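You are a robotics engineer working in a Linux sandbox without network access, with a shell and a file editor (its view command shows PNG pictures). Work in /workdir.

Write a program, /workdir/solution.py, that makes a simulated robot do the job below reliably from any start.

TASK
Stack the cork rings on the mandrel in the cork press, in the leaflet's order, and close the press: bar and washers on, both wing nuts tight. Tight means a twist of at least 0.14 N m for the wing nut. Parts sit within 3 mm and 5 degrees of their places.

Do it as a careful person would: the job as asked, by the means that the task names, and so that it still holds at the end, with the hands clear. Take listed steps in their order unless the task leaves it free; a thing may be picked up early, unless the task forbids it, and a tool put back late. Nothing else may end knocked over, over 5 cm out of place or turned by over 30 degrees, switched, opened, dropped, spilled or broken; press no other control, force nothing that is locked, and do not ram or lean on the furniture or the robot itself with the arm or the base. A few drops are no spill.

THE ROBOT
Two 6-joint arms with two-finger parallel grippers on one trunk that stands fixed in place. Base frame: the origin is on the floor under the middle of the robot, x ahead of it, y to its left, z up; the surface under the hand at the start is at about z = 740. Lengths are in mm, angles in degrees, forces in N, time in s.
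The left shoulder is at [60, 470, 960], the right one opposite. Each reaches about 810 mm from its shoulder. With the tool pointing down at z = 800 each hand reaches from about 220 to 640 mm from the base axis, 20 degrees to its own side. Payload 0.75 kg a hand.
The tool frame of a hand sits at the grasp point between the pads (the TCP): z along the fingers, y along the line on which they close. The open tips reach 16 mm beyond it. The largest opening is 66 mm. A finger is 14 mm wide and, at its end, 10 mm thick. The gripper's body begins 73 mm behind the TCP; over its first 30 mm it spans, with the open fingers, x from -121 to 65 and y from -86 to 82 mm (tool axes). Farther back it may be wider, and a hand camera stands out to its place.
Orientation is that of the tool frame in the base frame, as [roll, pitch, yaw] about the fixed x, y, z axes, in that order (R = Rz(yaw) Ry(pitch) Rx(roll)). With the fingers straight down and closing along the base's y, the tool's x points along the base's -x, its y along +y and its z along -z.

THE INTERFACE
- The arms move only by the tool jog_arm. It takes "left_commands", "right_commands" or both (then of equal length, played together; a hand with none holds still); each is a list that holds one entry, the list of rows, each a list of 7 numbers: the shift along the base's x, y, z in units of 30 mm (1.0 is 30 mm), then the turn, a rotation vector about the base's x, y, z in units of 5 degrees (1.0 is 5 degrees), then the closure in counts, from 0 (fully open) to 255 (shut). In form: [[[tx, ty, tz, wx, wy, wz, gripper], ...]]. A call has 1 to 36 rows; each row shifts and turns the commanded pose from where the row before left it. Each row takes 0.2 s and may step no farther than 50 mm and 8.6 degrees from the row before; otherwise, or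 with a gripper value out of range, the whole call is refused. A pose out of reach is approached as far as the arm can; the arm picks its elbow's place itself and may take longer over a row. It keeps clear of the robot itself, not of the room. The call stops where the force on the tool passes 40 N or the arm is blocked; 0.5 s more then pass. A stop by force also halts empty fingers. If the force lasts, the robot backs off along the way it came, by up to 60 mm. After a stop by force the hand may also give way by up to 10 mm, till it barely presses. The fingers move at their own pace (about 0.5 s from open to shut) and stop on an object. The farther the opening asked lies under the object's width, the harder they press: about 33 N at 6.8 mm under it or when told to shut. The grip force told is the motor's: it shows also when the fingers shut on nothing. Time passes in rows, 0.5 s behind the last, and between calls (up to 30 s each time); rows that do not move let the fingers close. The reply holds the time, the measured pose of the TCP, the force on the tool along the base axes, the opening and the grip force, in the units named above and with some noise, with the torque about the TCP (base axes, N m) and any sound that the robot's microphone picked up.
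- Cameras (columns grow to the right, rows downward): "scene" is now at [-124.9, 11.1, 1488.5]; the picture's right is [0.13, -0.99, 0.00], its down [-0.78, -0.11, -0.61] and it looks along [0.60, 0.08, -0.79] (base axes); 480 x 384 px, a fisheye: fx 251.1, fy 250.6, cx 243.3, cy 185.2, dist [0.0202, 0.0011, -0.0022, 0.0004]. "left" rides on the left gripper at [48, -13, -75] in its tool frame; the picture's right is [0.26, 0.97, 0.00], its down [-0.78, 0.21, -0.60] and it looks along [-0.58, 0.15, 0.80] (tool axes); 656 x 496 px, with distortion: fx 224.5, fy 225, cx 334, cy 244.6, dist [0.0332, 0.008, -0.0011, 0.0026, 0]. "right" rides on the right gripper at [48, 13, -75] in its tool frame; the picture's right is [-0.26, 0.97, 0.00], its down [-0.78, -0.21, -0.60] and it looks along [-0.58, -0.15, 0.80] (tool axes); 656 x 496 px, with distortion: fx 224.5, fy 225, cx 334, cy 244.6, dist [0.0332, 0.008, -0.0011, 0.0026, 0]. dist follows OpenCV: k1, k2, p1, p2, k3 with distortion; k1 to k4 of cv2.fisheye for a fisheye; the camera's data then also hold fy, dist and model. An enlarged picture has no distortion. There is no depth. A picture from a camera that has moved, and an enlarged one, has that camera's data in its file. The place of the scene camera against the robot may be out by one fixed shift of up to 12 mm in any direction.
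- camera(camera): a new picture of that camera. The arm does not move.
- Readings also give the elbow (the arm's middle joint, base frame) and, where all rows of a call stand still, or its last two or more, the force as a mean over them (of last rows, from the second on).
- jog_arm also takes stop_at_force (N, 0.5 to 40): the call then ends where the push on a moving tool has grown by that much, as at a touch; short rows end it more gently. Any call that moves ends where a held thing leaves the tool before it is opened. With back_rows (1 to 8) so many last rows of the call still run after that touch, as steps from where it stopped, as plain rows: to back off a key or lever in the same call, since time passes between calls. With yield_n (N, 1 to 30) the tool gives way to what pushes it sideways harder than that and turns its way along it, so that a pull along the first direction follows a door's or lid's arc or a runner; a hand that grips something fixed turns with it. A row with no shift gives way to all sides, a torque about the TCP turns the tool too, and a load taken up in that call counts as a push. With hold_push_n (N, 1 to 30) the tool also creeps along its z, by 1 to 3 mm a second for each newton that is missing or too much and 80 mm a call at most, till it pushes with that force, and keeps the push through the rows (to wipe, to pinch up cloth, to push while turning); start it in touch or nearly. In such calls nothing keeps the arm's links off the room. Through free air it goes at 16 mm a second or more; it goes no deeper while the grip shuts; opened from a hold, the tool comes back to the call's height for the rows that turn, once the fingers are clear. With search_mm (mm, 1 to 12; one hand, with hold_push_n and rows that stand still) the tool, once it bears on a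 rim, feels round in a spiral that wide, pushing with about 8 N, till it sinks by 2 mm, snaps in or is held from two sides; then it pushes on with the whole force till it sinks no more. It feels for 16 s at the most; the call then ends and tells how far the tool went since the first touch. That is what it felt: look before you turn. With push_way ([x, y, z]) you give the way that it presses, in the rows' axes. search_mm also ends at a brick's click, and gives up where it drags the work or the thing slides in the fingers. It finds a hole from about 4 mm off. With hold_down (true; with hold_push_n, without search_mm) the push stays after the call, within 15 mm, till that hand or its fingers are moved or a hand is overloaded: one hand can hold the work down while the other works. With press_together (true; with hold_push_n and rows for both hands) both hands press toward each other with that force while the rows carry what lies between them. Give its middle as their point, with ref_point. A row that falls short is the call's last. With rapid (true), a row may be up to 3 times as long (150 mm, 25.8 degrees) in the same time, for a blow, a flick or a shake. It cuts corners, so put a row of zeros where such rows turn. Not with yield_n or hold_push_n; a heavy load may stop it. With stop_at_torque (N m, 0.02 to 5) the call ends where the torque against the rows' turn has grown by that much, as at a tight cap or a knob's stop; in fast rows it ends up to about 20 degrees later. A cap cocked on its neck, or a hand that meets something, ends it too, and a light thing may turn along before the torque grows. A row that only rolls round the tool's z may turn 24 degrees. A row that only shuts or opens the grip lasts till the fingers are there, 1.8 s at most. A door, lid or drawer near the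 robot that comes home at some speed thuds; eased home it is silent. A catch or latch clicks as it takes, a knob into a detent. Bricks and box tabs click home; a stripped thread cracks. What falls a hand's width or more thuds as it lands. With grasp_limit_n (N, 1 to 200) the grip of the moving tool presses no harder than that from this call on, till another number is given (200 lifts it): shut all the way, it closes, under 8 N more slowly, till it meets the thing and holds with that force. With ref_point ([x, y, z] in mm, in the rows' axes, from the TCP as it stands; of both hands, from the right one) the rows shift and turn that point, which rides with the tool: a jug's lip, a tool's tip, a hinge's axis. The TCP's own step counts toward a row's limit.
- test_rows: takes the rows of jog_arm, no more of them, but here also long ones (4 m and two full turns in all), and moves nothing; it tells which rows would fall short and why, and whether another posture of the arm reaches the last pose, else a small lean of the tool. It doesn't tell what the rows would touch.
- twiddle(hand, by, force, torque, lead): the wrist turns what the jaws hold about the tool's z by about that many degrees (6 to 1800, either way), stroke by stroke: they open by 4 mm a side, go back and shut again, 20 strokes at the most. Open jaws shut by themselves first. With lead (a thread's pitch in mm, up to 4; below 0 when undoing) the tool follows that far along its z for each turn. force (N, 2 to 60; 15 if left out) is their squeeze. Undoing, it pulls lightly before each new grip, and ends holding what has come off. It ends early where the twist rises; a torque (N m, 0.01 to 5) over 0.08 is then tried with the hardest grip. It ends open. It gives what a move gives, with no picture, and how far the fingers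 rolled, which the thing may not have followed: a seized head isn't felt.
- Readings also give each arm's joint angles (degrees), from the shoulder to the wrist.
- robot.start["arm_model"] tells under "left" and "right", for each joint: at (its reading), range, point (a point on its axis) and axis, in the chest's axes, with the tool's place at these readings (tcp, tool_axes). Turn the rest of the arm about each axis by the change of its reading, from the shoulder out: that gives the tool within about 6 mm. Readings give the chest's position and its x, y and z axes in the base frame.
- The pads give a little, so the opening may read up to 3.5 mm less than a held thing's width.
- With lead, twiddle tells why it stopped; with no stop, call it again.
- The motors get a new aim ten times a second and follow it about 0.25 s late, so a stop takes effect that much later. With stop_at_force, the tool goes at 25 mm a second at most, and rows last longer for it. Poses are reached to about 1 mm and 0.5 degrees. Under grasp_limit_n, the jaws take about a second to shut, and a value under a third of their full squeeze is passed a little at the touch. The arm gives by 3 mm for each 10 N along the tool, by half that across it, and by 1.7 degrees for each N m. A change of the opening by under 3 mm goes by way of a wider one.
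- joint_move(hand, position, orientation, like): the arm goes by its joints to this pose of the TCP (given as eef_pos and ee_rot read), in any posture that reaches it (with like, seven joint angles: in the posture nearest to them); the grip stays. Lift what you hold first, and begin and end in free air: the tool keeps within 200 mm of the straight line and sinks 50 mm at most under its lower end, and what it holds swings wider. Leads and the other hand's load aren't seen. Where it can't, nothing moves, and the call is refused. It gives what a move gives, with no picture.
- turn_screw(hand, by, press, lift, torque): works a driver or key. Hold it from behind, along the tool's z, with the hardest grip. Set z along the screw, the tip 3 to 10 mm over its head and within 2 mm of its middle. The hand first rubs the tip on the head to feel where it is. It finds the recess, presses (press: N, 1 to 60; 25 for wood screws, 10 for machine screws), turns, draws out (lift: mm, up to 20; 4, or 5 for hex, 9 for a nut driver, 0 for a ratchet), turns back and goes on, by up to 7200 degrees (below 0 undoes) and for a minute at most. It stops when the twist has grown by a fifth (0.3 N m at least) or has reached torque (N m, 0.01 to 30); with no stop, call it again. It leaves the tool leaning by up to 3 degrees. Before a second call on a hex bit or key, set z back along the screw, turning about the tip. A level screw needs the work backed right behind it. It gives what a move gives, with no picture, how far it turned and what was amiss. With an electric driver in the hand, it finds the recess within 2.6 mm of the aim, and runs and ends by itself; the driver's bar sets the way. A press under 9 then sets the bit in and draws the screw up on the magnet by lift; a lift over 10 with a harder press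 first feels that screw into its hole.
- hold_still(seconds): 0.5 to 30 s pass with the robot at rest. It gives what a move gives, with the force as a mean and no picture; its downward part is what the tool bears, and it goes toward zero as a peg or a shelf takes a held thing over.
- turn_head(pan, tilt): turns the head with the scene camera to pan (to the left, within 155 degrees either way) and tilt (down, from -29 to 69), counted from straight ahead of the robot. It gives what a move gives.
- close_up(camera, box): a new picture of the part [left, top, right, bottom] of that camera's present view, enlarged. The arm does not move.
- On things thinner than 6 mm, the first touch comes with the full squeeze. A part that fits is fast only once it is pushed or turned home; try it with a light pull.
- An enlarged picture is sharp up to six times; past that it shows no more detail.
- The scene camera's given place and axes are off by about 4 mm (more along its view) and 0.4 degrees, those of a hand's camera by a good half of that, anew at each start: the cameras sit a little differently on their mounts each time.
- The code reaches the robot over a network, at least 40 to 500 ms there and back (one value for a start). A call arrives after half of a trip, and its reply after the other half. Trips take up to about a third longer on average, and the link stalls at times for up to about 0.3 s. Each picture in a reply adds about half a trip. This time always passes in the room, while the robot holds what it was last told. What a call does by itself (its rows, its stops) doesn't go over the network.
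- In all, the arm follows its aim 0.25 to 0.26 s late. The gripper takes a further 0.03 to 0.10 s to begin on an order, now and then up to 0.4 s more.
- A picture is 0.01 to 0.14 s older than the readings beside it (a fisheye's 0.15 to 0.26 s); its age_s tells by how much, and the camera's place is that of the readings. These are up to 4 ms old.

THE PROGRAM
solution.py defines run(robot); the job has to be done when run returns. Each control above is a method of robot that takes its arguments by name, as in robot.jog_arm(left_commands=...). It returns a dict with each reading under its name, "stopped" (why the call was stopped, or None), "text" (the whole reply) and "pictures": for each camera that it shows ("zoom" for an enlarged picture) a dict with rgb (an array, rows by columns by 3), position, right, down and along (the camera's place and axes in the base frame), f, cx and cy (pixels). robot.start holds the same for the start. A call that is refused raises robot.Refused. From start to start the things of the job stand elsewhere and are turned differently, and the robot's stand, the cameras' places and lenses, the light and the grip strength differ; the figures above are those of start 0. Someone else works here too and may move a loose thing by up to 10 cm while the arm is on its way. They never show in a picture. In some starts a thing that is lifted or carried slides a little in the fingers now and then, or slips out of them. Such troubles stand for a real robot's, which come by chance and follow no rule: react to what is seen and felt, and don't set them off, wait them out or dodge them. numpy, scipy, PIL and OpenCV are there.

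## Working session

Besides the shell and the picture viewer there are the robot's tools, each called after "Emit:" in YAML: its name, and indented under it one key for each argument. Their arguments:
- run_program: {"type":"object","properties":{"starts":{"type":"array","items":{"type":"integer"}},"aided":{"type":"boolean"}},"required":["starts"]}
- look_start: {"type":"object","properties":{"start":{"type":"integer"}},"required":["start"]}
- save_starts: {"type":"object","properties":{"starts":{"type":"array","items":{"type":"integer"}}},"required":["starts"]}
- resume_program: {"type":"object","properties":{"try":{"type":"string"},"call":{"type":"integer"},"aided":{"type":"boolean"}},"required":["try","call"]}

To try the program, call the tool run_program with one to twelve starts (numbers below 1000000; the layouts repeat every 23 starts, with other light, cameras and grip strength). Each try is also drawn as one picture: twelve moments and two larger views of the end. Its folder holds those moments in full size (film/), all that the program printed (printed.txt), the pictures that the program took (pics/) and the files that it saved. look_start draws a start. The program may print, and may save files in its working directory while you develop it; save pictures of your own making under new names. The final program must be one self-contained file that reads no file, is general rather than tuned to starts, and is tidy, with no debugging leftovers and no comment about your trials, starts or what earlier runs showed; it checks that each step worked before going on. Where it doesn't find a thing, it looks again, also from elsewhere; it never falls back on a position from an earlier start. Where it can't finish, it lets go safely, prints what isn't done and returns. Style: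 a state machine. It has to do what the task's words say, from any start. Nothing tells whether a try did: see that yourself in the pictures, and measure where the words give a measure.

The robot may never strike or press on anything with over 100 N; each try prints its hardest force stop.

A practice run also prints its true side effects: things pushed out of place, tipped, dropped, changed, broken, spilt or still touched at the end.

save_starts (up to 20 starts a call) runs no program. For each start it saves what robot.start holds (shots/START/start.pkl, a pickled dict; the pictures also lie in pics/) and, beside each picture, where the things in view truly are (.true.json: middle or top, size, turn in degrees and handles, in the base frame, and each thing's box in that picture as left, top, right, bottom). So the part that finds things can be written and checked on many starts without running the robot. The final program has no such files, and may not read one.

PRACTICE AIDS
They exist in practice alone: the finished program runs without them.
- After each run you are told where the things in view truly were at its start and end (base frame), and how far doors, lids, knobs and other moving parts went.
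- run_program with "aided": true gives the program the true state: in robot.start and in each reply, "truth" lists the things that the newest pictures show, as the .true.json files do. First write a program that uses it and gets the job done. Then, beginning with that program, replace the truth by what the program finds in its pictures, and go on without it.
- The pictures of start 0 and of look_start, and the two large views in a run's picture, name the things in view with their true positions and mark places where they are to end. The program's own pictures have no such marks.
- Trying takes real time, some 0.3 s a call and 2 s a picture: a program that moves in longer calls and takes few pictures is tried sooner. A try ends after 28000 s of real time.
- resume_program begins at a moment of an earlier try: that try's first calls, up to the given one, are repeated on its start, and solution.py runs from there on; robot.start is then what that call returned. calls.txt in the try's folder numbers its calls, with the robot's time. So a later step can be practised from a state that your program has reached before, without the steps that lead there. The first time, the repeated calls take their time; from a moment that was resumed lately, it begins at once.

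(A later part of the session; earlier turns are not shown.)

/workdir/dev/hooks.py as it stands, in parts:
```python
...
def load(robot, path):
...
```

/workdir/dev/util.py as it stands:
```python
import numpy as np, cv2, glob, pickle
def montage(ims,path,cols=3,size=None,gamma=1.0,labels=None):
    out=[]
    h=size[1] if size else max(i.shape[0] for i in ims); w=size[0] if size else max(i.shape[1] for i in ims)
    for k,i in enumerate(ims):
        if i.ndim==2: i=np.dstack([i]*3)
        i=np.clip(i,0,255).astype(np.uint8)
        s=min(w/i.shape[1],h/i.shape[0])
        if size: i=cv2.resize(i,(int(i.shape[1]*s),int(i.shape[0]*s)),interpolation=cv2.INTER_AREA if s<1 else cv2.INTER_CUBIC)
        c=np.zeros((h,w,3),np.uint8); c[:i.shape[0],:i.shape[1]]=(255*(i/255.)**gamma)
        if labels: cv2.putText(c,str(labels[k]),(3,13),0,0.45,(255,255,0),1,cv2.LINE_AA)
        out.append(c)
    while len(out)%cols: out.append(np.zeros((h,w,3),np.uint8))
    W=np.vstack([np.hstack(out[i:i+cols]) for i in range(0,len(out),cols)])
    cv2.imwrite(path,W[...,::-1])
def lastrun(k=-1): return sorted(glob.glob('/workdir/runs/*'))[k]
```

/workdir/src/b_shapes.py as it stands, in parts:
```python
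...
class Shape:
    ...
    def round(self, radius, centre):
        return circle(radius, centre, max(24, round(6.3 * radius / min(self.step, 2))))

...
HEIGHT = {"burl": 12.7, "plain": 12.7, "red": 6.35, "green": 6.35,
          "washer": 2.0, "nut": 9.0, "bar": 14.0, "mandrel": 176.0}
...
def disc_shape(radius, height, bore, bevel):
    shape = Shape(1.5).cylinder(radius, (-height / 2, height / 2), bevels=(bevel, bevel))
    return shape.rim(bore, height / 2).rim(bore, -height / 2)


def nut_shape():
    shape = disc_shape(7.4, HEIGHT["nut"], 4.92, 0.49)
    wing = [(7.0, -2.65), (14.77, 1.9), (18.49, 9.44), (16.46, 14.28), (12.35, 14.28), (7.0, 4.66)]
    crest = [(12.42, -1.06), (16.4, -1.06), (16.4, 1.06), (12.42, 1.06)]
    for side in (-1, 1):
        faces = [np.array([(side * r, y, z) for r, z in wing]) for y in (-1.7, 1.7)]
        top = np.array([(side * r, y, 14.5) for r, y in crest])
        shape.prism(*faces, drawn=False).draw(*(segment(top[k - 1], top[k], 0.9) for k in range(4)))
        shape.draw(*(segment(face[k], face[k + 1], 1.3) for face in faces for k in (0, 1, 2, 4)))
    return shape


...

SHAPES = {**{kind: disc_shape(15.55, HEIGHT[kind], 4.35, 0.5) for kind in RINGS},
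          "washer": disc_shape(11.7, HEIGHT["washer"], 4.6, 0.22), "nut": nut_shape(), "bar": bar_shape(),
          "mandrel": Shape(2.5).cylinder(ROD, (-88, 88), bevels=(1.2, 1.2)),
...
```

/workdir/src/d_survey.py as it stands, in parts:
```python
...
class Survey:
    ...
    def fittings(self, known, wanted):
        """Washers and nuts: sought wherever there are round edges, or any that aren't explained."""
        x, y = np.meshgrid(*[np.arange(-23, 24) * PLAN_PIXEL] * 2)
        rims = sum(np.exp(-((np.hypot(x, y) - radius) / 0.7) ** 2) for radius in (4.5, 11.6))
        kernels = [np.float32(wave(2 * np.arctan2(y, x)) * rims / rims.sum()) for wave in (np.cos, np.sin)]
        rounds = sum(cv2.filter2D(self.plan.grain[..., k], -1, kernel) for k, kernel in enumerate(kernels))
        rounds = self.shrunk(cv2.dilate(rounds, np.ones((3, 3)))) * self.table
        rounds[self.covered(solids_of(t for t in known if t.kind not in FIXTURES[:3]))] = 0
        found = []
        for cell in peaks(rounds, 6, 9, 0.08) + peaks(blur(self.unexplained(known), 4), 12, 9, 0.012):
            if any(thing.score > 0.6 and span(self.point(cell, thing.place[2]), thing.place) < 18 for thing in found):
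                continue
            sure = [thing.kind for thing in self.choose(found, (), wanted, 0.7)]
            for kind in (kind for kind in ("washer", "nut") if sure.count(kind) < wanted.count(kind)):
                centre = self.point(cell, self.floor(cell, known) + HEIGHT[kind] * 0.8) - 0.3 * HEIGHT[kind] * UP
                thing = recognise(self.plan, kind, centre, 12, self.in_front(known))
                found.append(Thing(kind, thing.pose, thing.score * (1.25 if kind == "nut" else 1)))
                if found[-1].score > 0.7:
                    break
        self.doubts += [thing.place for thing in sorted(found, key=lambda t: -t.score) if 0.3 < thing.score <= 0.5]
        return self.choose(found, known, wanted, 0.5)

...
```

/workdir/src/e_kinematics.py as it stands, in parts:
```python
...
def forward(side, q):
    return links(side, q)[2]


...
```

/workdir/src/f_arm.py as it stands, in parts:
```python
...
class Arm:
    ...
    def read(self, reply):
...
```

```bash
cd /workdir; cat dev/hooks.py dev/x5.py dev/h5.py dev/c1.py dev/lg.sh dev/l.sh dev/q.sh dev/show.py
```

```text
# ===== dev hooks =====
import pickle, os, time, resource, glob, traceback
np.set_printoptions(precision=2, suppress=True, linewidth=220)
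T0 = time.time()
class Tap:
    def __init__(self, robot, n=0): self._r, self.n, self.t, self.last = robot, n, 0, None
    def __getattr__(self, name):
        f = getattr(self._r, name)
        if name in ('start', 'Refused'): return f
        def call(**kw):
            if time.time() - T0 > CUR.get('limit', 2700): raise SystemError('time limit')
            self.n += 1; r = f(**kw); self.t = r.get('t', self.t); self.last = r
            extra = {k: v for k, v in r.items() if k not in ('t', 'text', 'pictures', 'truth') and not k.startswith(('left', 'right', 'chest', 'head')) and 'times;' not in k and k != 'taken' and 'so far' not in k and v is not None}
            extra.update({l: '' for l in r['text'].splitlines() if l.split(':')[0] not in r and not l.startswith(('picture', 'Picture'))} if not r.get('pictures') else {})
            if extra: log('   !', name, str(extra)[:300])
            if CUR.get('trace') and name == 'jog_arm':
                s = CUR['trace']; rows = np.array(kw[s + '_commands'][0]) if s + '_commands' in kw else np.zeros((1, 7))
                log('      >', len(rows), rows.sum(0)[:6] * [30, 30, 30, 5, 5, 5], '->', np.array(r[s + '_eef_pos']), np.array(r[s + '_joint angles'])[[0, 1, 3, 4, 5, 6]])
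            return r
        return call
CUR = {}
def log(*a):
    r = CUR.get('robot')
    with open('log.txt', 'a') as f: print(f'[{r.n if r else 0} {r.t if r else 0:.0f}s]', *[round(float(x), 2) if isinstance(x, (float, np.floating)) else x for x in a], file=f)
def save(job, tag):
    if not isinstance(tag, str):
        if tag.name not in ('CHOOSE', 'TIGHTEN', 'SWEEP', 'FINISH'): return
        tag = tag.name
    class P(pickle.Pickler):
        def persistent_id(self, o):
            if o is job.robot: return 'robot'
            if isinstance(o, Trouble): return 'None'
            if isinstance(o, type) and globals().get(o.__name__) is o: return o.__name__
            if isinstance(o, np.ndarray) and o.ndim == 3 and o.dtype == np.uint8: return 'img%d,%d' % o.shape[:2]
    os.makedirs('ck', exist_ok=True)
    with open(f'ck/{job.robot.n:04d}_{tag}.pkl', 'wb') as f: P(f).dump(job)
def load(robot, path):
    path = sorted(glob.glob('/workdir/runs/' + path))[-1]
    c = CUR['robot'] = Tap(robot, int(os.path.basename(path)[:4]))
    class U(pickle.Unpickler):
        def persistent_load(self, k): return c if k == 'robot' else None if k == 'None' else np.zeros((*eval(k[3:]), 3), np.uint8) if k.startswith('img') else globals()[k]
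    job = U(open(path, 'rb')).load()
    for a in job.arms:
        if f'{a.side}_opening' in robot.start: a.read(robot.start)
    return job
def shot(view, things, tag, gamma=0.8):
    im = (255 * (view.rgb / 255.) ** gamma).astype(np.uint8)
    for i, t in enumerate(things):
        if t is None: continue
        for u in view.outline(t.shape, t.pose, solids_of([x for x in things if x is not None], t))[1]: cv2.circle(im, tuple(np.round(u * 8).astype(int)), 6, ((0,255,255),(255,0,255),(0,255,0))[i % 3], -1, cv2.LINE_AA, 3)
    os.makedirs('ov', exist_ok=True); cv2.imwrite(f'ov/{CUR["robot"].n:04d}_{tag.replace(" ", "")}.jpg', im[..., ::-1])
def record(arm, start, postures, lead, touch):
    with open('leads.txt', 'a') as f: print(CUR['robot'].n, SIDES[arm.side], int(touch), *np.round(np.r_[start, postures[-1], arm.q, lead, wrap(solve(arm.side, arm.aim) - arm.q), arm.calibration.weight_torques(arm.q), arm.bearing], 2), file=f)
def run(robot):
    robot = CUR['robot'] = Tap(robot); job = Job(robot)
    try: job.run()
    except Exception: log(traceback.format_exc()); print('CRASH')
    log('END', len(job.bench.placed), 'real', time.time() - T0, 'cpu', time.process_time(), 'mem', resource.getrusage(resource.RUSAGE_SELF).ru_maxrss)
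from lib import *
from multiprocessing import Pool
import lib
LAST={}
lib.log=lambda *a:LAST.update(c=a[2])
class FakeArm(Arm):
    def __init__(s,side):
        s.side=side; s.calibration=Calibration(side,np.eye(4)); s.load=None; s.opening=40; s.q=solve(side,frame([230, 440 * SIDES[side], 1090], pointing(0, 0)))
def mkb(s):
    W=[Thing(*x) for x in pickle.load(open(f'/tmp/world{s}.pkl','rb'))]
    return Bench(pickle.load(open(f'/tmp/outline{s}.pkl','rb')),[t for t in W if t.kind in FIXTURES],[t for t in W if t.kind not in FIXTURES])
def one(s):
    b=mkb(s); arms=[FakeArm(k) for k in SIDES]; out=f'{s} {b.press.place[:2].round()} '; t=time.process_time(); busy=None; n=0
    while len(b.placed)<18 and n<30:
        n+=1; m=b.next_move(arms,busy); c=LAST['c']
        if m is None:
            parts=[p for p in b.loose if p.kind==b.kind]
            out+=f' {b.kind[:2]}:'+('NOPART' if not parts else 'NOPICK' if b.servings(arms) else 'NOSEAT'); seat=b.seats()[0]; parts and b.forget(parts[0])
        elif isinstance(m,Drag):
            out+=f' {b.kind[:2]}:DRAG{m.arm.side[0]}{m.shift[:2].round()}({c:.1f})'; b.forget(m.part); b.loose.append(rested(Thing(b.kind,frame(m.part.place+m.shift)),m.part.place+m.shift+UP,solids_of(b.fixtures))); continue
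        else:
            g,seat=m,m.seat; busy=g.arm; b.forget(g.part)
            if c>3.5 or not seat.depth or b.kind not in RINGS: out+=f' {b.kind[:2]}:{busy.side[0]}{g.hold.tilt:.0f}'+(f'a{g.hold.aside}' if g.hold.aside else '')+('' if g.hold.firm else '*')+(f'({c:.1f})' if c>3 else '')
            if not seat.depth: out+='>R'; b.loose.append(Thing(b.kind,seat.pose)); continue
        b.placed.append(Thing(b.kind,seat.pose))
    return out+f' {time.process_time()-t:.0f}s'
if __name__=='__main__':
    with Pool(2) as p:
        for t in p.imap(one,[int(a) for a in sys.argv[1:]] or range(23)): print(t,flush=True)
from lib import *
from multiprocessing import Pool
cv2.setNumThreads(1)
WANT=['mandrel','bar']+['burl']*3+['plain']*6+['red']*2+['green']+['washer']*2+['nut']*2
def load(s):
    g=glob.glob(f'/workdir/runs/*_start{s}/survey.pkl')
    if g:
        d=pickle.load(open(sorted(g)[-1],'rb')); return make_plan([View.of(p) for p in d['tiles']]),d['truth']
    d=pickle.load(open(f'/workdir/runs/005_start{s}/out.pkl','rb'))
    return make_plan([View.of(r['pictures']['zoom']) for r in d[2:11]]), d[1]['truth']
def name(k): return {'red':'trim','green':'trim'}.get(k,k)
def one(s):
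    t=time.process_time(); plan,truth=load(s); z0=plan.eye[2]; S=Survey(plan); F=S.fixtures(); t1=time.process_time()-t; P=S.parts(F,WANT); t=time.process_time()-t
    E=[]
    for th in P:
        c=[x for x in truth if name(th.kind) in x['name'] and span(x['centre'],th.place)<30]
        if c: x=min(c,key=lambda x:span(x['centre'],th.place)); E.append((th,np.r_[th.place+(5.2*th.pose[:3,2] if th.kind=='nut' else 0)-x['centre'],th.tilt-x['tilt']]))
        else: E.append((th,None))
    G=[(th,e) for th,e in E if e is not None]; m=np.median([e for _,e in G],0); w=np.median([-(e-m)[0]/(th.place[1]-50) for th,e in G if abs(th.place[1]-50)>150])
    for th,e in G: e[0]+=w*(th.place[1]-50); e[1]-=w*(th.place[0]-480)
    m=np.median([e for _,e in G],0)
    txt=f'{s}: {t1:.0f}/{t:.0f}s dz{plan.eye[2]-z0:.1f} fix {np.round([f.score for f in F],2)} off {m[:3].round(1)} n={len(P)} '+' '.join(f'{k[0]}{min([p.score for p in P if p.kind==k],default=0):.2f}' for k in HEIGHT)
    for th,e in E:
        if e is None:
            if th.kind!='nut' or th.score<.5: txt+=f' | ?{th.kind} {th.place.round()} {th.score:.2f}'
        elif np.abs(e[:3]-m[:3]).max()>3.5 or abs(e[3])>6: txt+=f' | {th.kind} {(e-m).round()} {th.score:.2f}'
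    miss=list(WANT); [miss.remove(p.kind) for p in P]
    if miss: txt+=f' MISSING {miss} doubts {np.round(S.doubts[:3]).tolist()} '+str([(x['centre'],x['tilt']) for x in truth if not any(span(x['centre'],p.place)<20 for p in P)])
    im=overlay(plan,[np.concatenate([plan.outline(f.shape,f.pose)[1] for f in F[:3]]),np.concatenate([plan.outline(p.shape,p.pose)[1][::2] for p in P]),np.concatenate([plan.project(f.solids[0].corners) for f in F[3:]]+[np.zeros((1,2))])],(100,100,2500,1133),.7)
    cv2.imwrite(f'../pics/plan{s}.jpg',im[...,::-1]); pickle.dump([(x.kind,x.pose) for x in F+P],open(f'/tmp/world{s}.pkl','wb')); pickle.dump(S.outline,open(f'/tmp/outline{s}.pkl','wb'))
    return txt
if __name__=='__main__':
    L=[int(a) for a in sys.argv[1:]] or range(12)
    with Pool(2) as p:
        for t in p.imap(one,L): print(t)
#!/bin/bash
# usage: lg.sh runprefix  -> brief
for d in /workdir/runs/$1*; do echo "== $d"; grep -E "TROUBLE|Traceback|Error|END |TURNED| ! " $d/log.txt | grep -v "taken.: ..}" | cut -c1-${2:-170} | head -${3:-14}; done
#!/bin/bash
# usage: l.sh run from to [width]
awk -v a=$2 -v b=$3 '{n=substr($1,2)+0; if ($1 !~ /^\[[0-9]+$/) {if (p) print; next}; p=(n>=a && n<=b); if (p) print}' /workdir/runs/$1/log.txt | grep -v "{'stops so far\|{'taken'\|register \|    -> \|STATE " | sed -E 's/ +/ /g; s/\[ /[/g; s/ \]/]/g; s/^\[([0-9]+) [0-9]+s\]/\1/; s/the force on the tool passed.*/FORCE/' | cut -c1-${4:-170}
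#!/bin/bash
awk -v a=$2 -v b=$3 '$1>=a && $1<=b {printf "%s %s %s | %s %s %s %s %s %s | want %.1f %.1f %.1f %.1f %.1f %.1f | got %.1f %.1f %.1f %.1f %.1f %.1f | lag %.1f %.1f %.1f %.1f %.1f %.1f| %s\n",$1,$2,$3,$4,$5,$6,$7,$8,$9,$10-$4,$11-$5,$12-$6,$13-$7,$14-$8,$15-$9,$16-$4,$17-$5,$18-$6,$19-$7,$20-$8,$21-$9,$28,$29,$30,$31,$32,$33,$NF}' /workdir/runs/$1/leads.txt
import sys,glob,cv2,os
from util import *
# usage: show.py run_glob [pattern] [from] [to] [cols]
a=sys.argv[1:]; R=sorted(glob.glob('/workdir/runs/'+(a[0] if a else '*')))[-1]
F=[f for f in sorted(glob.glob(R+'/ov/*'+(a[1] if len(a)>1 else '')+'*')) if len(a)<3 or int(a[2])<=int(os.path.basename(f)[:4])<=int(a[3])]
cols=int(a[4]) if len(a)>4 else 3; w={2:656,3:560,4:440,5:360,6:300}[cols]
montage([cv2.imread(f)[...,::-1] for f in F],'/workdir/pics/a.jpg',cols,(w,int(w*.765)),labels=[os.path.basename(f)[:-4] for f in F]); print(R,len(F))
```

```bash
cd /workdir; cat dev/lib.py | head -50; grep -h "PLACED" runs/028_start{1,10}/log.txt | sed -E 's/ +/ /g' | cut -c1-110 | tail -40; grep -h "\] nut " runs/028_start{1,10}/log.txt | sed -E 's/ +/ /g' | awk 'NR%6==1' | head -16
cat > dev/m1.py <<'E'
from lib import *
R=[np.loadtxt(f) for f in glob.glob('/workdir/runs/028_start*/leads.txt') if '_start3' not in f]
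R=np.concatenate([r[r[:,0]<900] for r in R])
M=[]
for r in R:
    side='left' if r[1]>0 else 'right'; a,b,c=r[3:9],r[9:15],r[15:21]
    L=np.linalg.norm(forward(side,a)[:3,3]-forward(side,b)[:3,3])
    if not r[2] and L>100: M.append(np.r_[L,forward(side,c)[:3,3]-forward(side,b)[:3,3],c-b])
M=np.array(M); print(len(M)); print(np.quantile(M,[.01,.1,.5,.9,.99],axis=0).round(1))
E
cd dev; OMP_NUM_THREADS=1 python3 m1.py
```

```text
import glob, pickle, sys, time, json
for _f in sorted(glob.glob('/workdir/src/[a-y]_*.py')):
    exec(compile(open(_f).read(), _f, 'exec'), globals())
from util import montage, lastrun
np.set_printoptions(precision=2, suppress=True, linewidth=200)
def overlay(view, pts, box=None, k=2, cols=((0,255,255),(255,0,255),(0,255,0),(255,255,0)), gamma=1.0):
    im = view.rgb
    if box is None: box = (0, 0, im.shape[1], im.shape[0])
    box = [int(b) for b in box]
    M = np.float32([[k,0,-box[0]*k+(k-1)/2],[0,k,-box[1]*k+(k-1)/2]])
    im = cv2.warpAffine(im, M, (int((box[2]-box[0])*k), int((box[3]-box[1])*k)), flags=cv2.INTER_CUBIC)
    im = (255*(np.clip(im,0,255)/255.)**gamma).astype(np.uint8)
    for i, P in enumerate(pts):
        for u in (np.asarray(P).reshape(-1,2)-box[:2])*k+(k-1)/2:
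            if np.abs(u).max()<1e4: cv2.circle(im, tuple(np.round(u*8).astype(int)), 6, cols[i%len(cols)], -1, cv2.LINE_AA, 3)
    return im
exec(open('/workdir/dev/hooks.py').read())
class _R: start={}
def ck(path): return load(_R(),path)
def pic(path):
    f=sorted(glob.glob('/workdir/runs/'+path+'*.json'))[-1]; j=json.load(open(f)); j['rgb']=cv2.imread(f[:-4]+'png')[...,::-1]; return View.of(j)
def log(*a): print(*a)
@cache
def _pics(run):
    calls=[int(l.split()[0]) for l in open(f'/workdir/runs/{run}/calls.txt') if l.split()[-1] in ('camera','close_up')]
    F=sorted((f for f in glob.glob(f'/workdir/runs/{run}/pics/*.json') if not os.path.basename(f).startswith('000')),key=lambda f:int(os.path.basename(f).split('_')[0]))
    return dict(zip(calls[::-1],F[::-1])) if len(calls)>len(F) else dict(zip(calls,F))
def picn(run,n):
    f=_pics(run)[n]; j=json.load(open(f)); j['rgb']=np.ascontiguousarray(cv2.imread(f[:-4]+'png')[...,::-1]); return View.of(j)
[74 176s] PLACED mandrel 1 0.61 [ 1.17 0.49 -2.1 -0.24 -0.86 -0. ]
[99 222s] PLACED burl 2 0.76 [-3.87 0.49 1.11 -0.01 0.06 -0. ]
[138 303s] PLACED burl 3 0.81 [-2.2 -1.02 2.31 -0.11 -0.09 -0. ]
[163 356s] PLACED red 4 0.9 [-1.17 0.32 3.17 0.02 -0.13 -0. ]
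[191 411s] PLACED plain 5 0.9 [-2.29 -0.05 2.98 0.02 -0.23 -0.01]
[221 470s] PLACED plain 6 0.77 [-0.79 1.16 3.08 -0.12 -0.23 -0. ]
[248 530s] PLACED plain 7 0.82 [-1.96 0.66 2.68 -0.09 -0.17 -0. ]
[275 584s] PLACED green 8 0.85 [ 0.11 1.44 3.11 -0.12 -0.1 -0. ]
[304 643s] PLACED plain 9 0.79 [-1.14 1.66 2.2 -0.36 -0.27 -0. ]
[337 706s] PLACED plain 10 0.85 [-1.83 1.31 1.61 -0.1 -0.02 -0. ]
[365 760s] PLACED plain 11 0.77 [ 0.19 0.92 1.92 0.05 -0.11 -0. ]
[393 814s] PLACED red 12 0.89 [-0.78 2.12 2.15 0.04 -0.26 -0. ]
[421 882s] PLACED burl 13 0.83 [-1.33 1.22 1.45 -0.08 -0.22 -0.01]
[449 934s] PLACED bar 14 0.88 [ 0.05 -1.86 -0.23 -0.04 0.76 0.08]
[477 982s] PLACED washer 15 0.81 [ 0.24 -0.82 1.05 -0.41 0. -0. ]
[72 159s] PLACED mandrel 1 0.58 [ 1.68 2.4 -0.24 -1.39 -0.35 -0.01]
[96 203s] PLACED burl 2 0.77 [-2.11 0.15 0.63 0.01 -0.4 -0. ]
[128 262s] PLACED burl 3 0.86 [-2.38 -0.02 2.72 -0.07 -0.02 0. ]
[158 321s] PLACED red 4 0.89 [-0.3 -0.21 2.63 -0.17 -0.12 -0. ]
[198 382s] PLACED plain 5 0.8 [-2.01 0.74 2.78 0.01 -0.16 -0. ]
[236 450s] PLACED plain 6 0.85 [ 0.2 0.88 2.79 -0.03 -0.06 0. ]
[265 501s] PLACED plain 7 0.85 [-0.92 1.51 3.04 -0.05 0.06 -0. ]
[293 551s] PLACED green 8 0.89 [-0.21 0.74 3.41 -0.42 -0.26 -0. ]
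[335 637s] PLACED plain 9 0.78 [-0.37 2.12 2.26 -0.24 0.05 -0.01]
[363 685s] PLACED plain 10 0.8 [-1.35 2.84 1.43 0.02 -0.04 -0. ]
[405 764s] PLACED plain 11 0.83 [ 0.52 1.6 2.34 -0.18 -0.19 -0. ]
[438 820s] PLACED red 12 0.89 [-1.31 3.07 1.14 -0.19 -0.1 -0. ]
[469 882s] PLACED burl 13 0.78 [-0.88 2.8 1.14 0.09 -0.05 -0. ]
[496 935s] PLACED bar 14 0.9 [-0.43 -0.45 -1.6 0.31 0.34 -0.13]
[522 978s] PLACED washer 15 0.91 [-0.17 -0.3 -1.32 0.24 0.05 0. ]
[551 1025s] PLACED washer 16 0.7 [-0.4 0.03 -0.54 0.25 -0.14 -0. ]
[580 1071s] PLACED nut 17 0.51 [ 0.65 0.09 -1.07 -0.41 0.1 158.96]
[609 1121s] PLACED nut 18 0.67 [ -0.08 -0.1 1.6 -0.65 -0.67 159.44]
[580 1071s] nut 0.51 [ 0.65 0.09 -1.07] 930.18 0.17 38.84
[654 1184s] nut 0.61 [ 0.7 -0.43 -0.29] 930.15 0.72 -23.93
[707 1258s] nut 0.59 [-0.01 -0.12 0.01] 930.71 0.94 -26.94
[752 1324s] nut 0.61 [-0.49 -0.28 -0.41] 930.37 0.71 -26.52
[815 1410s] nut 0.6 [0.24 0.3 0.34] 930.72 0.94 -27.11
[870 1487s] nut 0.59 [-0.53 0.12 0.22] 930.65 0.61 -26.79
[919 1557s] nut 0.58 [-0.12 0.41 -0.09] 930.14 0.66 -26.55
[958 1616s] nut 0.6 [-0.11 0.07 -0.25] 930.13 0.84 -26.52
[1007 1687s] nut 0.6 [-0.13 -0.17 -0.1 ] 930.85 0.95 -27.12
[1069 1773s] nut 0.58 [-0. -0.2 -0.33] 930.14 0.87 -28.07
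[1157 1891s] nut 0.6 [-0.2 0.09 -0.67] 930.13 0.68 -30.31
[1227 1990s] nut 0.59 [ 0.29 -0.16 -0.05] 930.54 0.86 -30.6
[1298 2090s] nut 0.63 [ 0.48 -0.18 0.48] 930.7 0.61 -30.51
[1387 2210s] nut 0.59 [-0.03 -0.01 0.6 ] 930.52 0.77 -31.78
[1467 2320s] nut 0.6 [ 0.42 -0.36 -0.66] 930.39 0.9 -31.59
[1549 2433s] nut 0.61 [-0.24 0.24 -0.06] 930.86 0.93 -31.82
171
[[104.7 -20.5 -19.5 -18.3  -1.9  -5.8 -13.5  -3.3  -4.2  -3.7]
 [122.2  -7.1  -5.   -6.8  -1.   -1.2  -2.1  -1.4  -1.8  -1.5]
 [220.5  -0.7  -0.5   2.    0.   -0.2  -0.1  -0.1   0.1  -0.1]
 [455.1   4.    4.1   9.5   0.8   1.    1.9   1.4   2.    1.4]
 [521.   13.3  20.6  15.6   1.7   8.3   9.    2.9   6.5   3. ]]
```

```bash
cd /workdir; cp -r src /tmp/src_028; python3 - <<'E'
import re
def sub(path, a, b, n=1):
    s=open(path).read(); assert s.count(a)>=1, (path,a); 
    if n==1: assert s.count(a)==1,(path,a,s.count(a))
    open(path,'w').write(s.replace(a,b))
B='src/b_shapes.py'
sub(B,'disc_shape(15.55, HEIGHT[kind], 4.35, 0.5)','disc_shape(15.875, HEIGHT[kind], 4.45, 0.5)')
sub(B,'disc_shape(11.7, HEIGHT["washer"], 4.6, 0.22)','disc_shape(11.93, HEIGHT["washer"], 4.69, 0.22)')
sub(B,'disc_shape(7.4, HEIGHT["nut"], 4.92, 0.49)','disc_shape(7.49, HEIGHT["nut"], 4.98, 0.49)')
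sub(B,'[(7.0, -2.65), (14.77, 1.9), (18.49, 9.44), (16.46, 14.28), (12.35, 14.28), (7.0, 4.66)]','[(7.08, -2.68), (14.95, 1.92), (18.71, 9.55), (16.66, 14.45), (12.5, 14.45), (7.08, 4.72)]')
sub(B,'[(12.42, -1.06), (16.4, -1.06), (16.4, 1.06), (12.42, 1.06)]','[(12.57, -1.07), (16.6, -1.07), (16.6, 1.07), (12.57, 1.07)]')
sub(B,'(side * r, y, 14.5)','(side * r, y, 14.67)')
sub(B,'for y in (-1.7, 1.7)','for y in (-1.72, 1.72)')
D='src/d_survey.py'
sub(D,'for radius in (4.5, 11.6)','for radius in (4.6, 11.8)')
E
cd dev; export OMP_NUM_THREADS=1 OPENBLAS_NUM_THREADS=1; time python3 c1.py $(seq 0 22) 2>&1 | cut -c1-330
```

```text
0: 7/37s dz-10.7 fix [0.8  0.72 0.69 1.  ] off [-1.8  0.9  0.2] n=17 b0.66 p0.55 r0.60 g0.76 w0.56 n0.63 b0.87 m0.73 MISSING ['washer'] doubts [[400.0, 200.0, 755.0], [525.0, 272.0, 753.0], [690.0, 122.0, 753.0]] [([475.0, -148.0, 756.0], 37)]
1: 6/25s dz0.1 fix [0.77 0.68 0.82 1.  ] off [ 2.9 -4.5  0.1] n=18 b0.70 p0.71 r0.71 g0.68 w0.54 n0.68 b0.81 m0.79
2: 6/31s dz-10.3 fix [0.76 0.59 0.77 1.  ] off [1.4 4.4 0.2] n=18 b0.60 p0.69 r0.60 g0.59 w0.65 n0.67 b0.85 m0.78
3: 6/20s dz-4.2 fix [0.78 0.73 0.81 1.  ] off [-6.3  0.3  0. ] n=18 b0.79 p0.67 r0.65 g0.76 w0.77 n0.65 b0.77 m0.79 | bar [-3. -0.  2.  6.] 0.77
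4: 7/26s dz-6.9 fix [0.72 0.69 0.77 1.  ] off [ 2.7 -4.4  0.2] n=18 b0.66 p0.68 r0.71 g0.73 w0.69 n0.67 b0.82 m0.77
5: 7/28s dz1.6 fix [0.74 0.72 0.73 1.  ] off [2.1 1.3 0.2] n=17 b0.67 p0.71 r0.69 g0.75 w0.69 n0.61 b0.87 m0.77 MISSING ['washer'] doubts [[406.0, -506.0, 745.0], [432.0, -156.0, 741.0], [474.0, 300.0, 754.0]] [([511.0, -296.0, 746.0], 26)]
6: 7/21s dz-2.2 fix [0.8  0.73 0.72 1.  ] off [9.9 1.1 0. ] n=17 b0.74 p0.65 r0.63 g0.73 w0.66 n0.74 b0.81 m0.78 | ?washer [ 529. -533.  741.] 0.72 MISSING ['nut'] doubts [[436.0, 176.0, 762.0], [355.0, -191.0, 743.0], [295.0, -416.0, 734.0]] [([275.0, -408.0, 749.0], 0)]
7: 6/23s dz2.2 fix [0.81 0.73 0.84 1.  ] off [ 5.  -5.2  0. ] n=17 b0.70 p0.71 r0.66 g0.67 w0.72 n0.80 b0.83 m0.68 MISSING ['nut'] doubts [[294.0, 152.0, 758.0], [615.0, 189.0, 753.0], [623.0, 111.0, 747.0]] []
8: 7/27s dz-5.3 fix [0.81 0.63 0.71 1.  ] off [-1.9  0.9  0.1] n=17 b0.61 p0.64 r0.74 g0.70 w0.66 n0.62 b0.63 m0.72 MISSING ['washer'] doubts [[494.0, 296.0, 758.0], [603.0, 210.0, 751.0], [735.0, 229.0, 742.0]] [([479.0, 123.0, 741.0], 0)]
9: 6/28s dz0.2 fix [0.76 0.71 0.76 1.  ] off [7.  6.  0.1] n=17 b0.78 p0.72 r0.74 g0.76 w0.75 n0.66 b0.90 m0.80 | ?burl [649. 450. 746.] 0.78 MISSING ['washer'] doubts [[738.0, 118.0, 753.0], [741.0, 152.0, 752.0], [721.0, -99.0, 750.0]] [([589.0, -394.0, 741.0], 0)]
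10: 6/15s dz-3.5 fix [0.77 0.73 0.75 1.  ] off [-1.5  0.   0.1] n=18 b0.79 p0.70 r0.74 g0.71 w0.72 n0.71 b0.86 m0.84 | green [-4. -1.  5. -5.] 0.71 | ?washer [ 519. -435.  741.] 0.72
11: 6/32s dz-4.7 fix [0.76 0.56 0.68 1.  ] off [-2.4 -0.3  0.3] n=18 b0.67 p0.69 r0.54 g0.68 w0.62 n0.63 b0.80 m0.66 | ?washer [603. 182. 741.] 0.62
12: 6/13s dz-2.4 fix [0.85 0.72 0.62 1.  ] off [2.2 5.  0.1] n=18 b0.78 p0.63 r0.78 g0.77 w0.72 n0.78 b0.85 m0.84
13: 6/25s dz-1.4 fix [0.8  0.77 0.72 1.  ] off [4.7 0.3 0.1] n=18 b0.78 p0.72 r0.71 g0.75 w0.61 n0.68 b0.83 m0.84 | ?green [ 572. -186.  743.] 0.75
14: 6/26s dz0.3 fix [0.76 0.7  0.69 1.  ] off [-1.3 -1.5  0.1] n=18 b0.64 p0.67 r0.66 g0.65 w0.57 n0.68 b0.75 m0.68
15: 7/18s dz-1.6 fix [0.8  0.76 0.74 1.  ] off [-2.5  0.7  0.1] n=17 b0.78 p0.74 r0.76 g0.74 w0.72 n0.76 b0.89 m0.82 MISSING ['washer'] doubts [[483.0, 209.0, 754.0], [411.0, 333.0, 753.0], [604.0, 101.0, 748.0]] []
16: 6/30s dz0.9 fix [0.79 0.69 0.7  1.  ] off [ 5.3 -4.2  0.2] n=18 b0.64 p0.67 r0.58 g0.69 w0.52 n0.64 b0.72 m0.74 | bar [ 12.  -3. -17.  -2.] 0.72 | ?plain [ 587. -112.  746.] 0.71 | ?red [582. 293. 743.] 0.58
17: 5/17s dz-2.3 fix [0.75 0.69 0.73 1.  ] off [3.5 7.1 0. ] n=18 b0.75 p0.63 r0.67 g0.69 w0.72 n0.69 b0.94 m0.80 | washer [-4. -0. -0. -0.] 0.77
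18: 7/19s dz-0.9 fix [0.75 0.73 0.79 1.  ] off [-0.3  4.   0.1] n=18 b0.67 p0.72 r0.78 g0.76 w0.64 n0.63 b0.91 m0.76 | ?washer [ 615. -352.  741.] 0.71
19: 6/26s dz3.4 fix [0.74 0.64 0.71 1.  ] off [5.1 0.  0.1] n=18 b0.70 p0.58 r0.68 g0.66 w0.64 n0.60 b0.76 m0.64
20: 6/25s dz-11.2 fix [0.76 0.65 0.69 1.  ] off [-3.8 -1.2  0.1] n=18 b0.69 p0.70 r0.70 g0.71 w0.68 n0.58 b0.88 m0.77 | bar [-3.  1.  5.  1.] 0.88
21: 5/27s dz-4.5 fix [0.75 0.66 0.71 1.  ] off [1.  0.9 0.2] n=17 b0.62 p0.64 r0.72 g0.66 w0.53 n0.66 b0.84 m0.75 | ?green [574. 397. 743.] 0.66 MISSING ['washer'] doubts [[699.0, -84.0, 748.0], [477.0, -436.0, 740.0], [411.0, 160.0, 753.0]] [([474.0, -435.0, 741.0], 0)]
22: 7/22s dz-7.9 fix [0.73 0.68 0.8  1.  ] off [ 4.8 -1.   0.2] n=18 b0.74 p0.68 r0.65 g0.71 w0.68 n0.68 b0.74 m0.78 | ?red [638. 408. 743.] 0.65
real	4m52.929s
user	9m26.569s
sys	0m3.043s
```

```bash
cd /workdir/dev; cat > m2.py <<'E'
from lib import *
F=sorted(glob.glob('/workdir/runs/028_start2/pics/*.json'),key=lambda f:int(os.path.basename(f).split('_')[0]))
n=0
for f in F:
    j=json.load(open(f))
    if j['position'][2]>1400:
        n+=1
        if n<22: print(os.path.basename(f),j['position'],j['along'],j['right'])
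E
python3 m2.py
```

```text
000_scene.json [-115.6, 19.3, 1504.5] [0.7266, 0.1538, -0.6696] [0.207, -0.9783, 0.0]
005_zoom.json [-119.3, 0.1, 1495.1] [0.6695, 0.001, -0.7428] [0.0015, -1.0, 0.0]
006_zoom.json [-119.3, 0.1, 1495.1] [0.6695, 0.001, -0.7428] [0.0015, -1.0, 0.0]
007_zoom.json [-119.3, 0.1, 1495.1] [0.6695, 0.001, -0.7428] [0.0015, -1.0, 0.0]
008_zoom.json [-119.3, 0.1, 1495.1] [0.6695, 0.001, -0.7428] [0.0015, -1.0, 0.0]
009_zoom.json [-119.3, 0.1, 1495.1] [0.6695, 0.001, -0.7428] [0.0015, -1.0, 0.0]
010_zoom.json [-119.3, 0.1, 1495.1] [0.6695, 0.001, -0.7428] [0.0015, -1.0, 0.0]
011_zoom.json [-119.3, 0.1, 1495.1] [0.6695, 0.001, -0.7428] [0.0015, -1.0, 0.0]
012_zoom.json [-119.3, 0.1, 1495.1] [0.6695, 0.001, -0.7428] [0.0015, -1.0, 0.0]
013_zoom.json [-119.3, 0.1, 1495.1] [0.6695, 0.001, -0.7428] [0.0015, -1.0, 0.0]
014_zoom.json [-119.3, 0.1, 1495.1] [0.6695, 0.001, -0.7428] [0.0015, -1.0, 0.0]
153_zoom.json [-119.3, 0.1, 1495.1] [0.6695, 0.001, -0.7428] [0.0015, -1.0, 0.0]
154_zoom.json [-119.3, 0.1, 1495.1] [0.6695, 0.001, -0.7428] [0.0015, -1.0, 0.0]
155_zoom.json [-119.3, 0.1, 1495.1] [0.6695, 0.001, -0.7428] [0.0015, -1.0, 0.0]
156_zoom.json [-119.3, 0.1, 1495.1] [0.6695, 0.001, -0.7428] [0.0015, -1.0, 0.0]
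157_zoom.json [-119.3, 0.1, 1495.1] [0.6695, 0.001, -0.7428] [0.0015, -1.0, 0.0]
158_zoom.json [-119.3, 0.1, 1495.1] [0.6695, 0.001, -0.7428] [0.0015, -1.0, 0.0]
159_zoom.json [-119.3, 0.1, 1495.1] [0.6695, 0.001, -0.7428] [0.0015, -1.0, 0.0]
160_zoom.json [-119.3, 0.1, 1495.1] [0.6695, 0.001, -0.7428] [0.0015, -1.0, 0.0]
161_zoom.json [-119.3, 0.1, 1495.1] [0.6695, 0.001, -0.7428] [0.0015, -1.0, 0.0]
162_zoom.json [-119.3, 0.1, 1495.1] [0.6695, 0.001, -0.7428] [0.0015, -1.0, 0.0]
```

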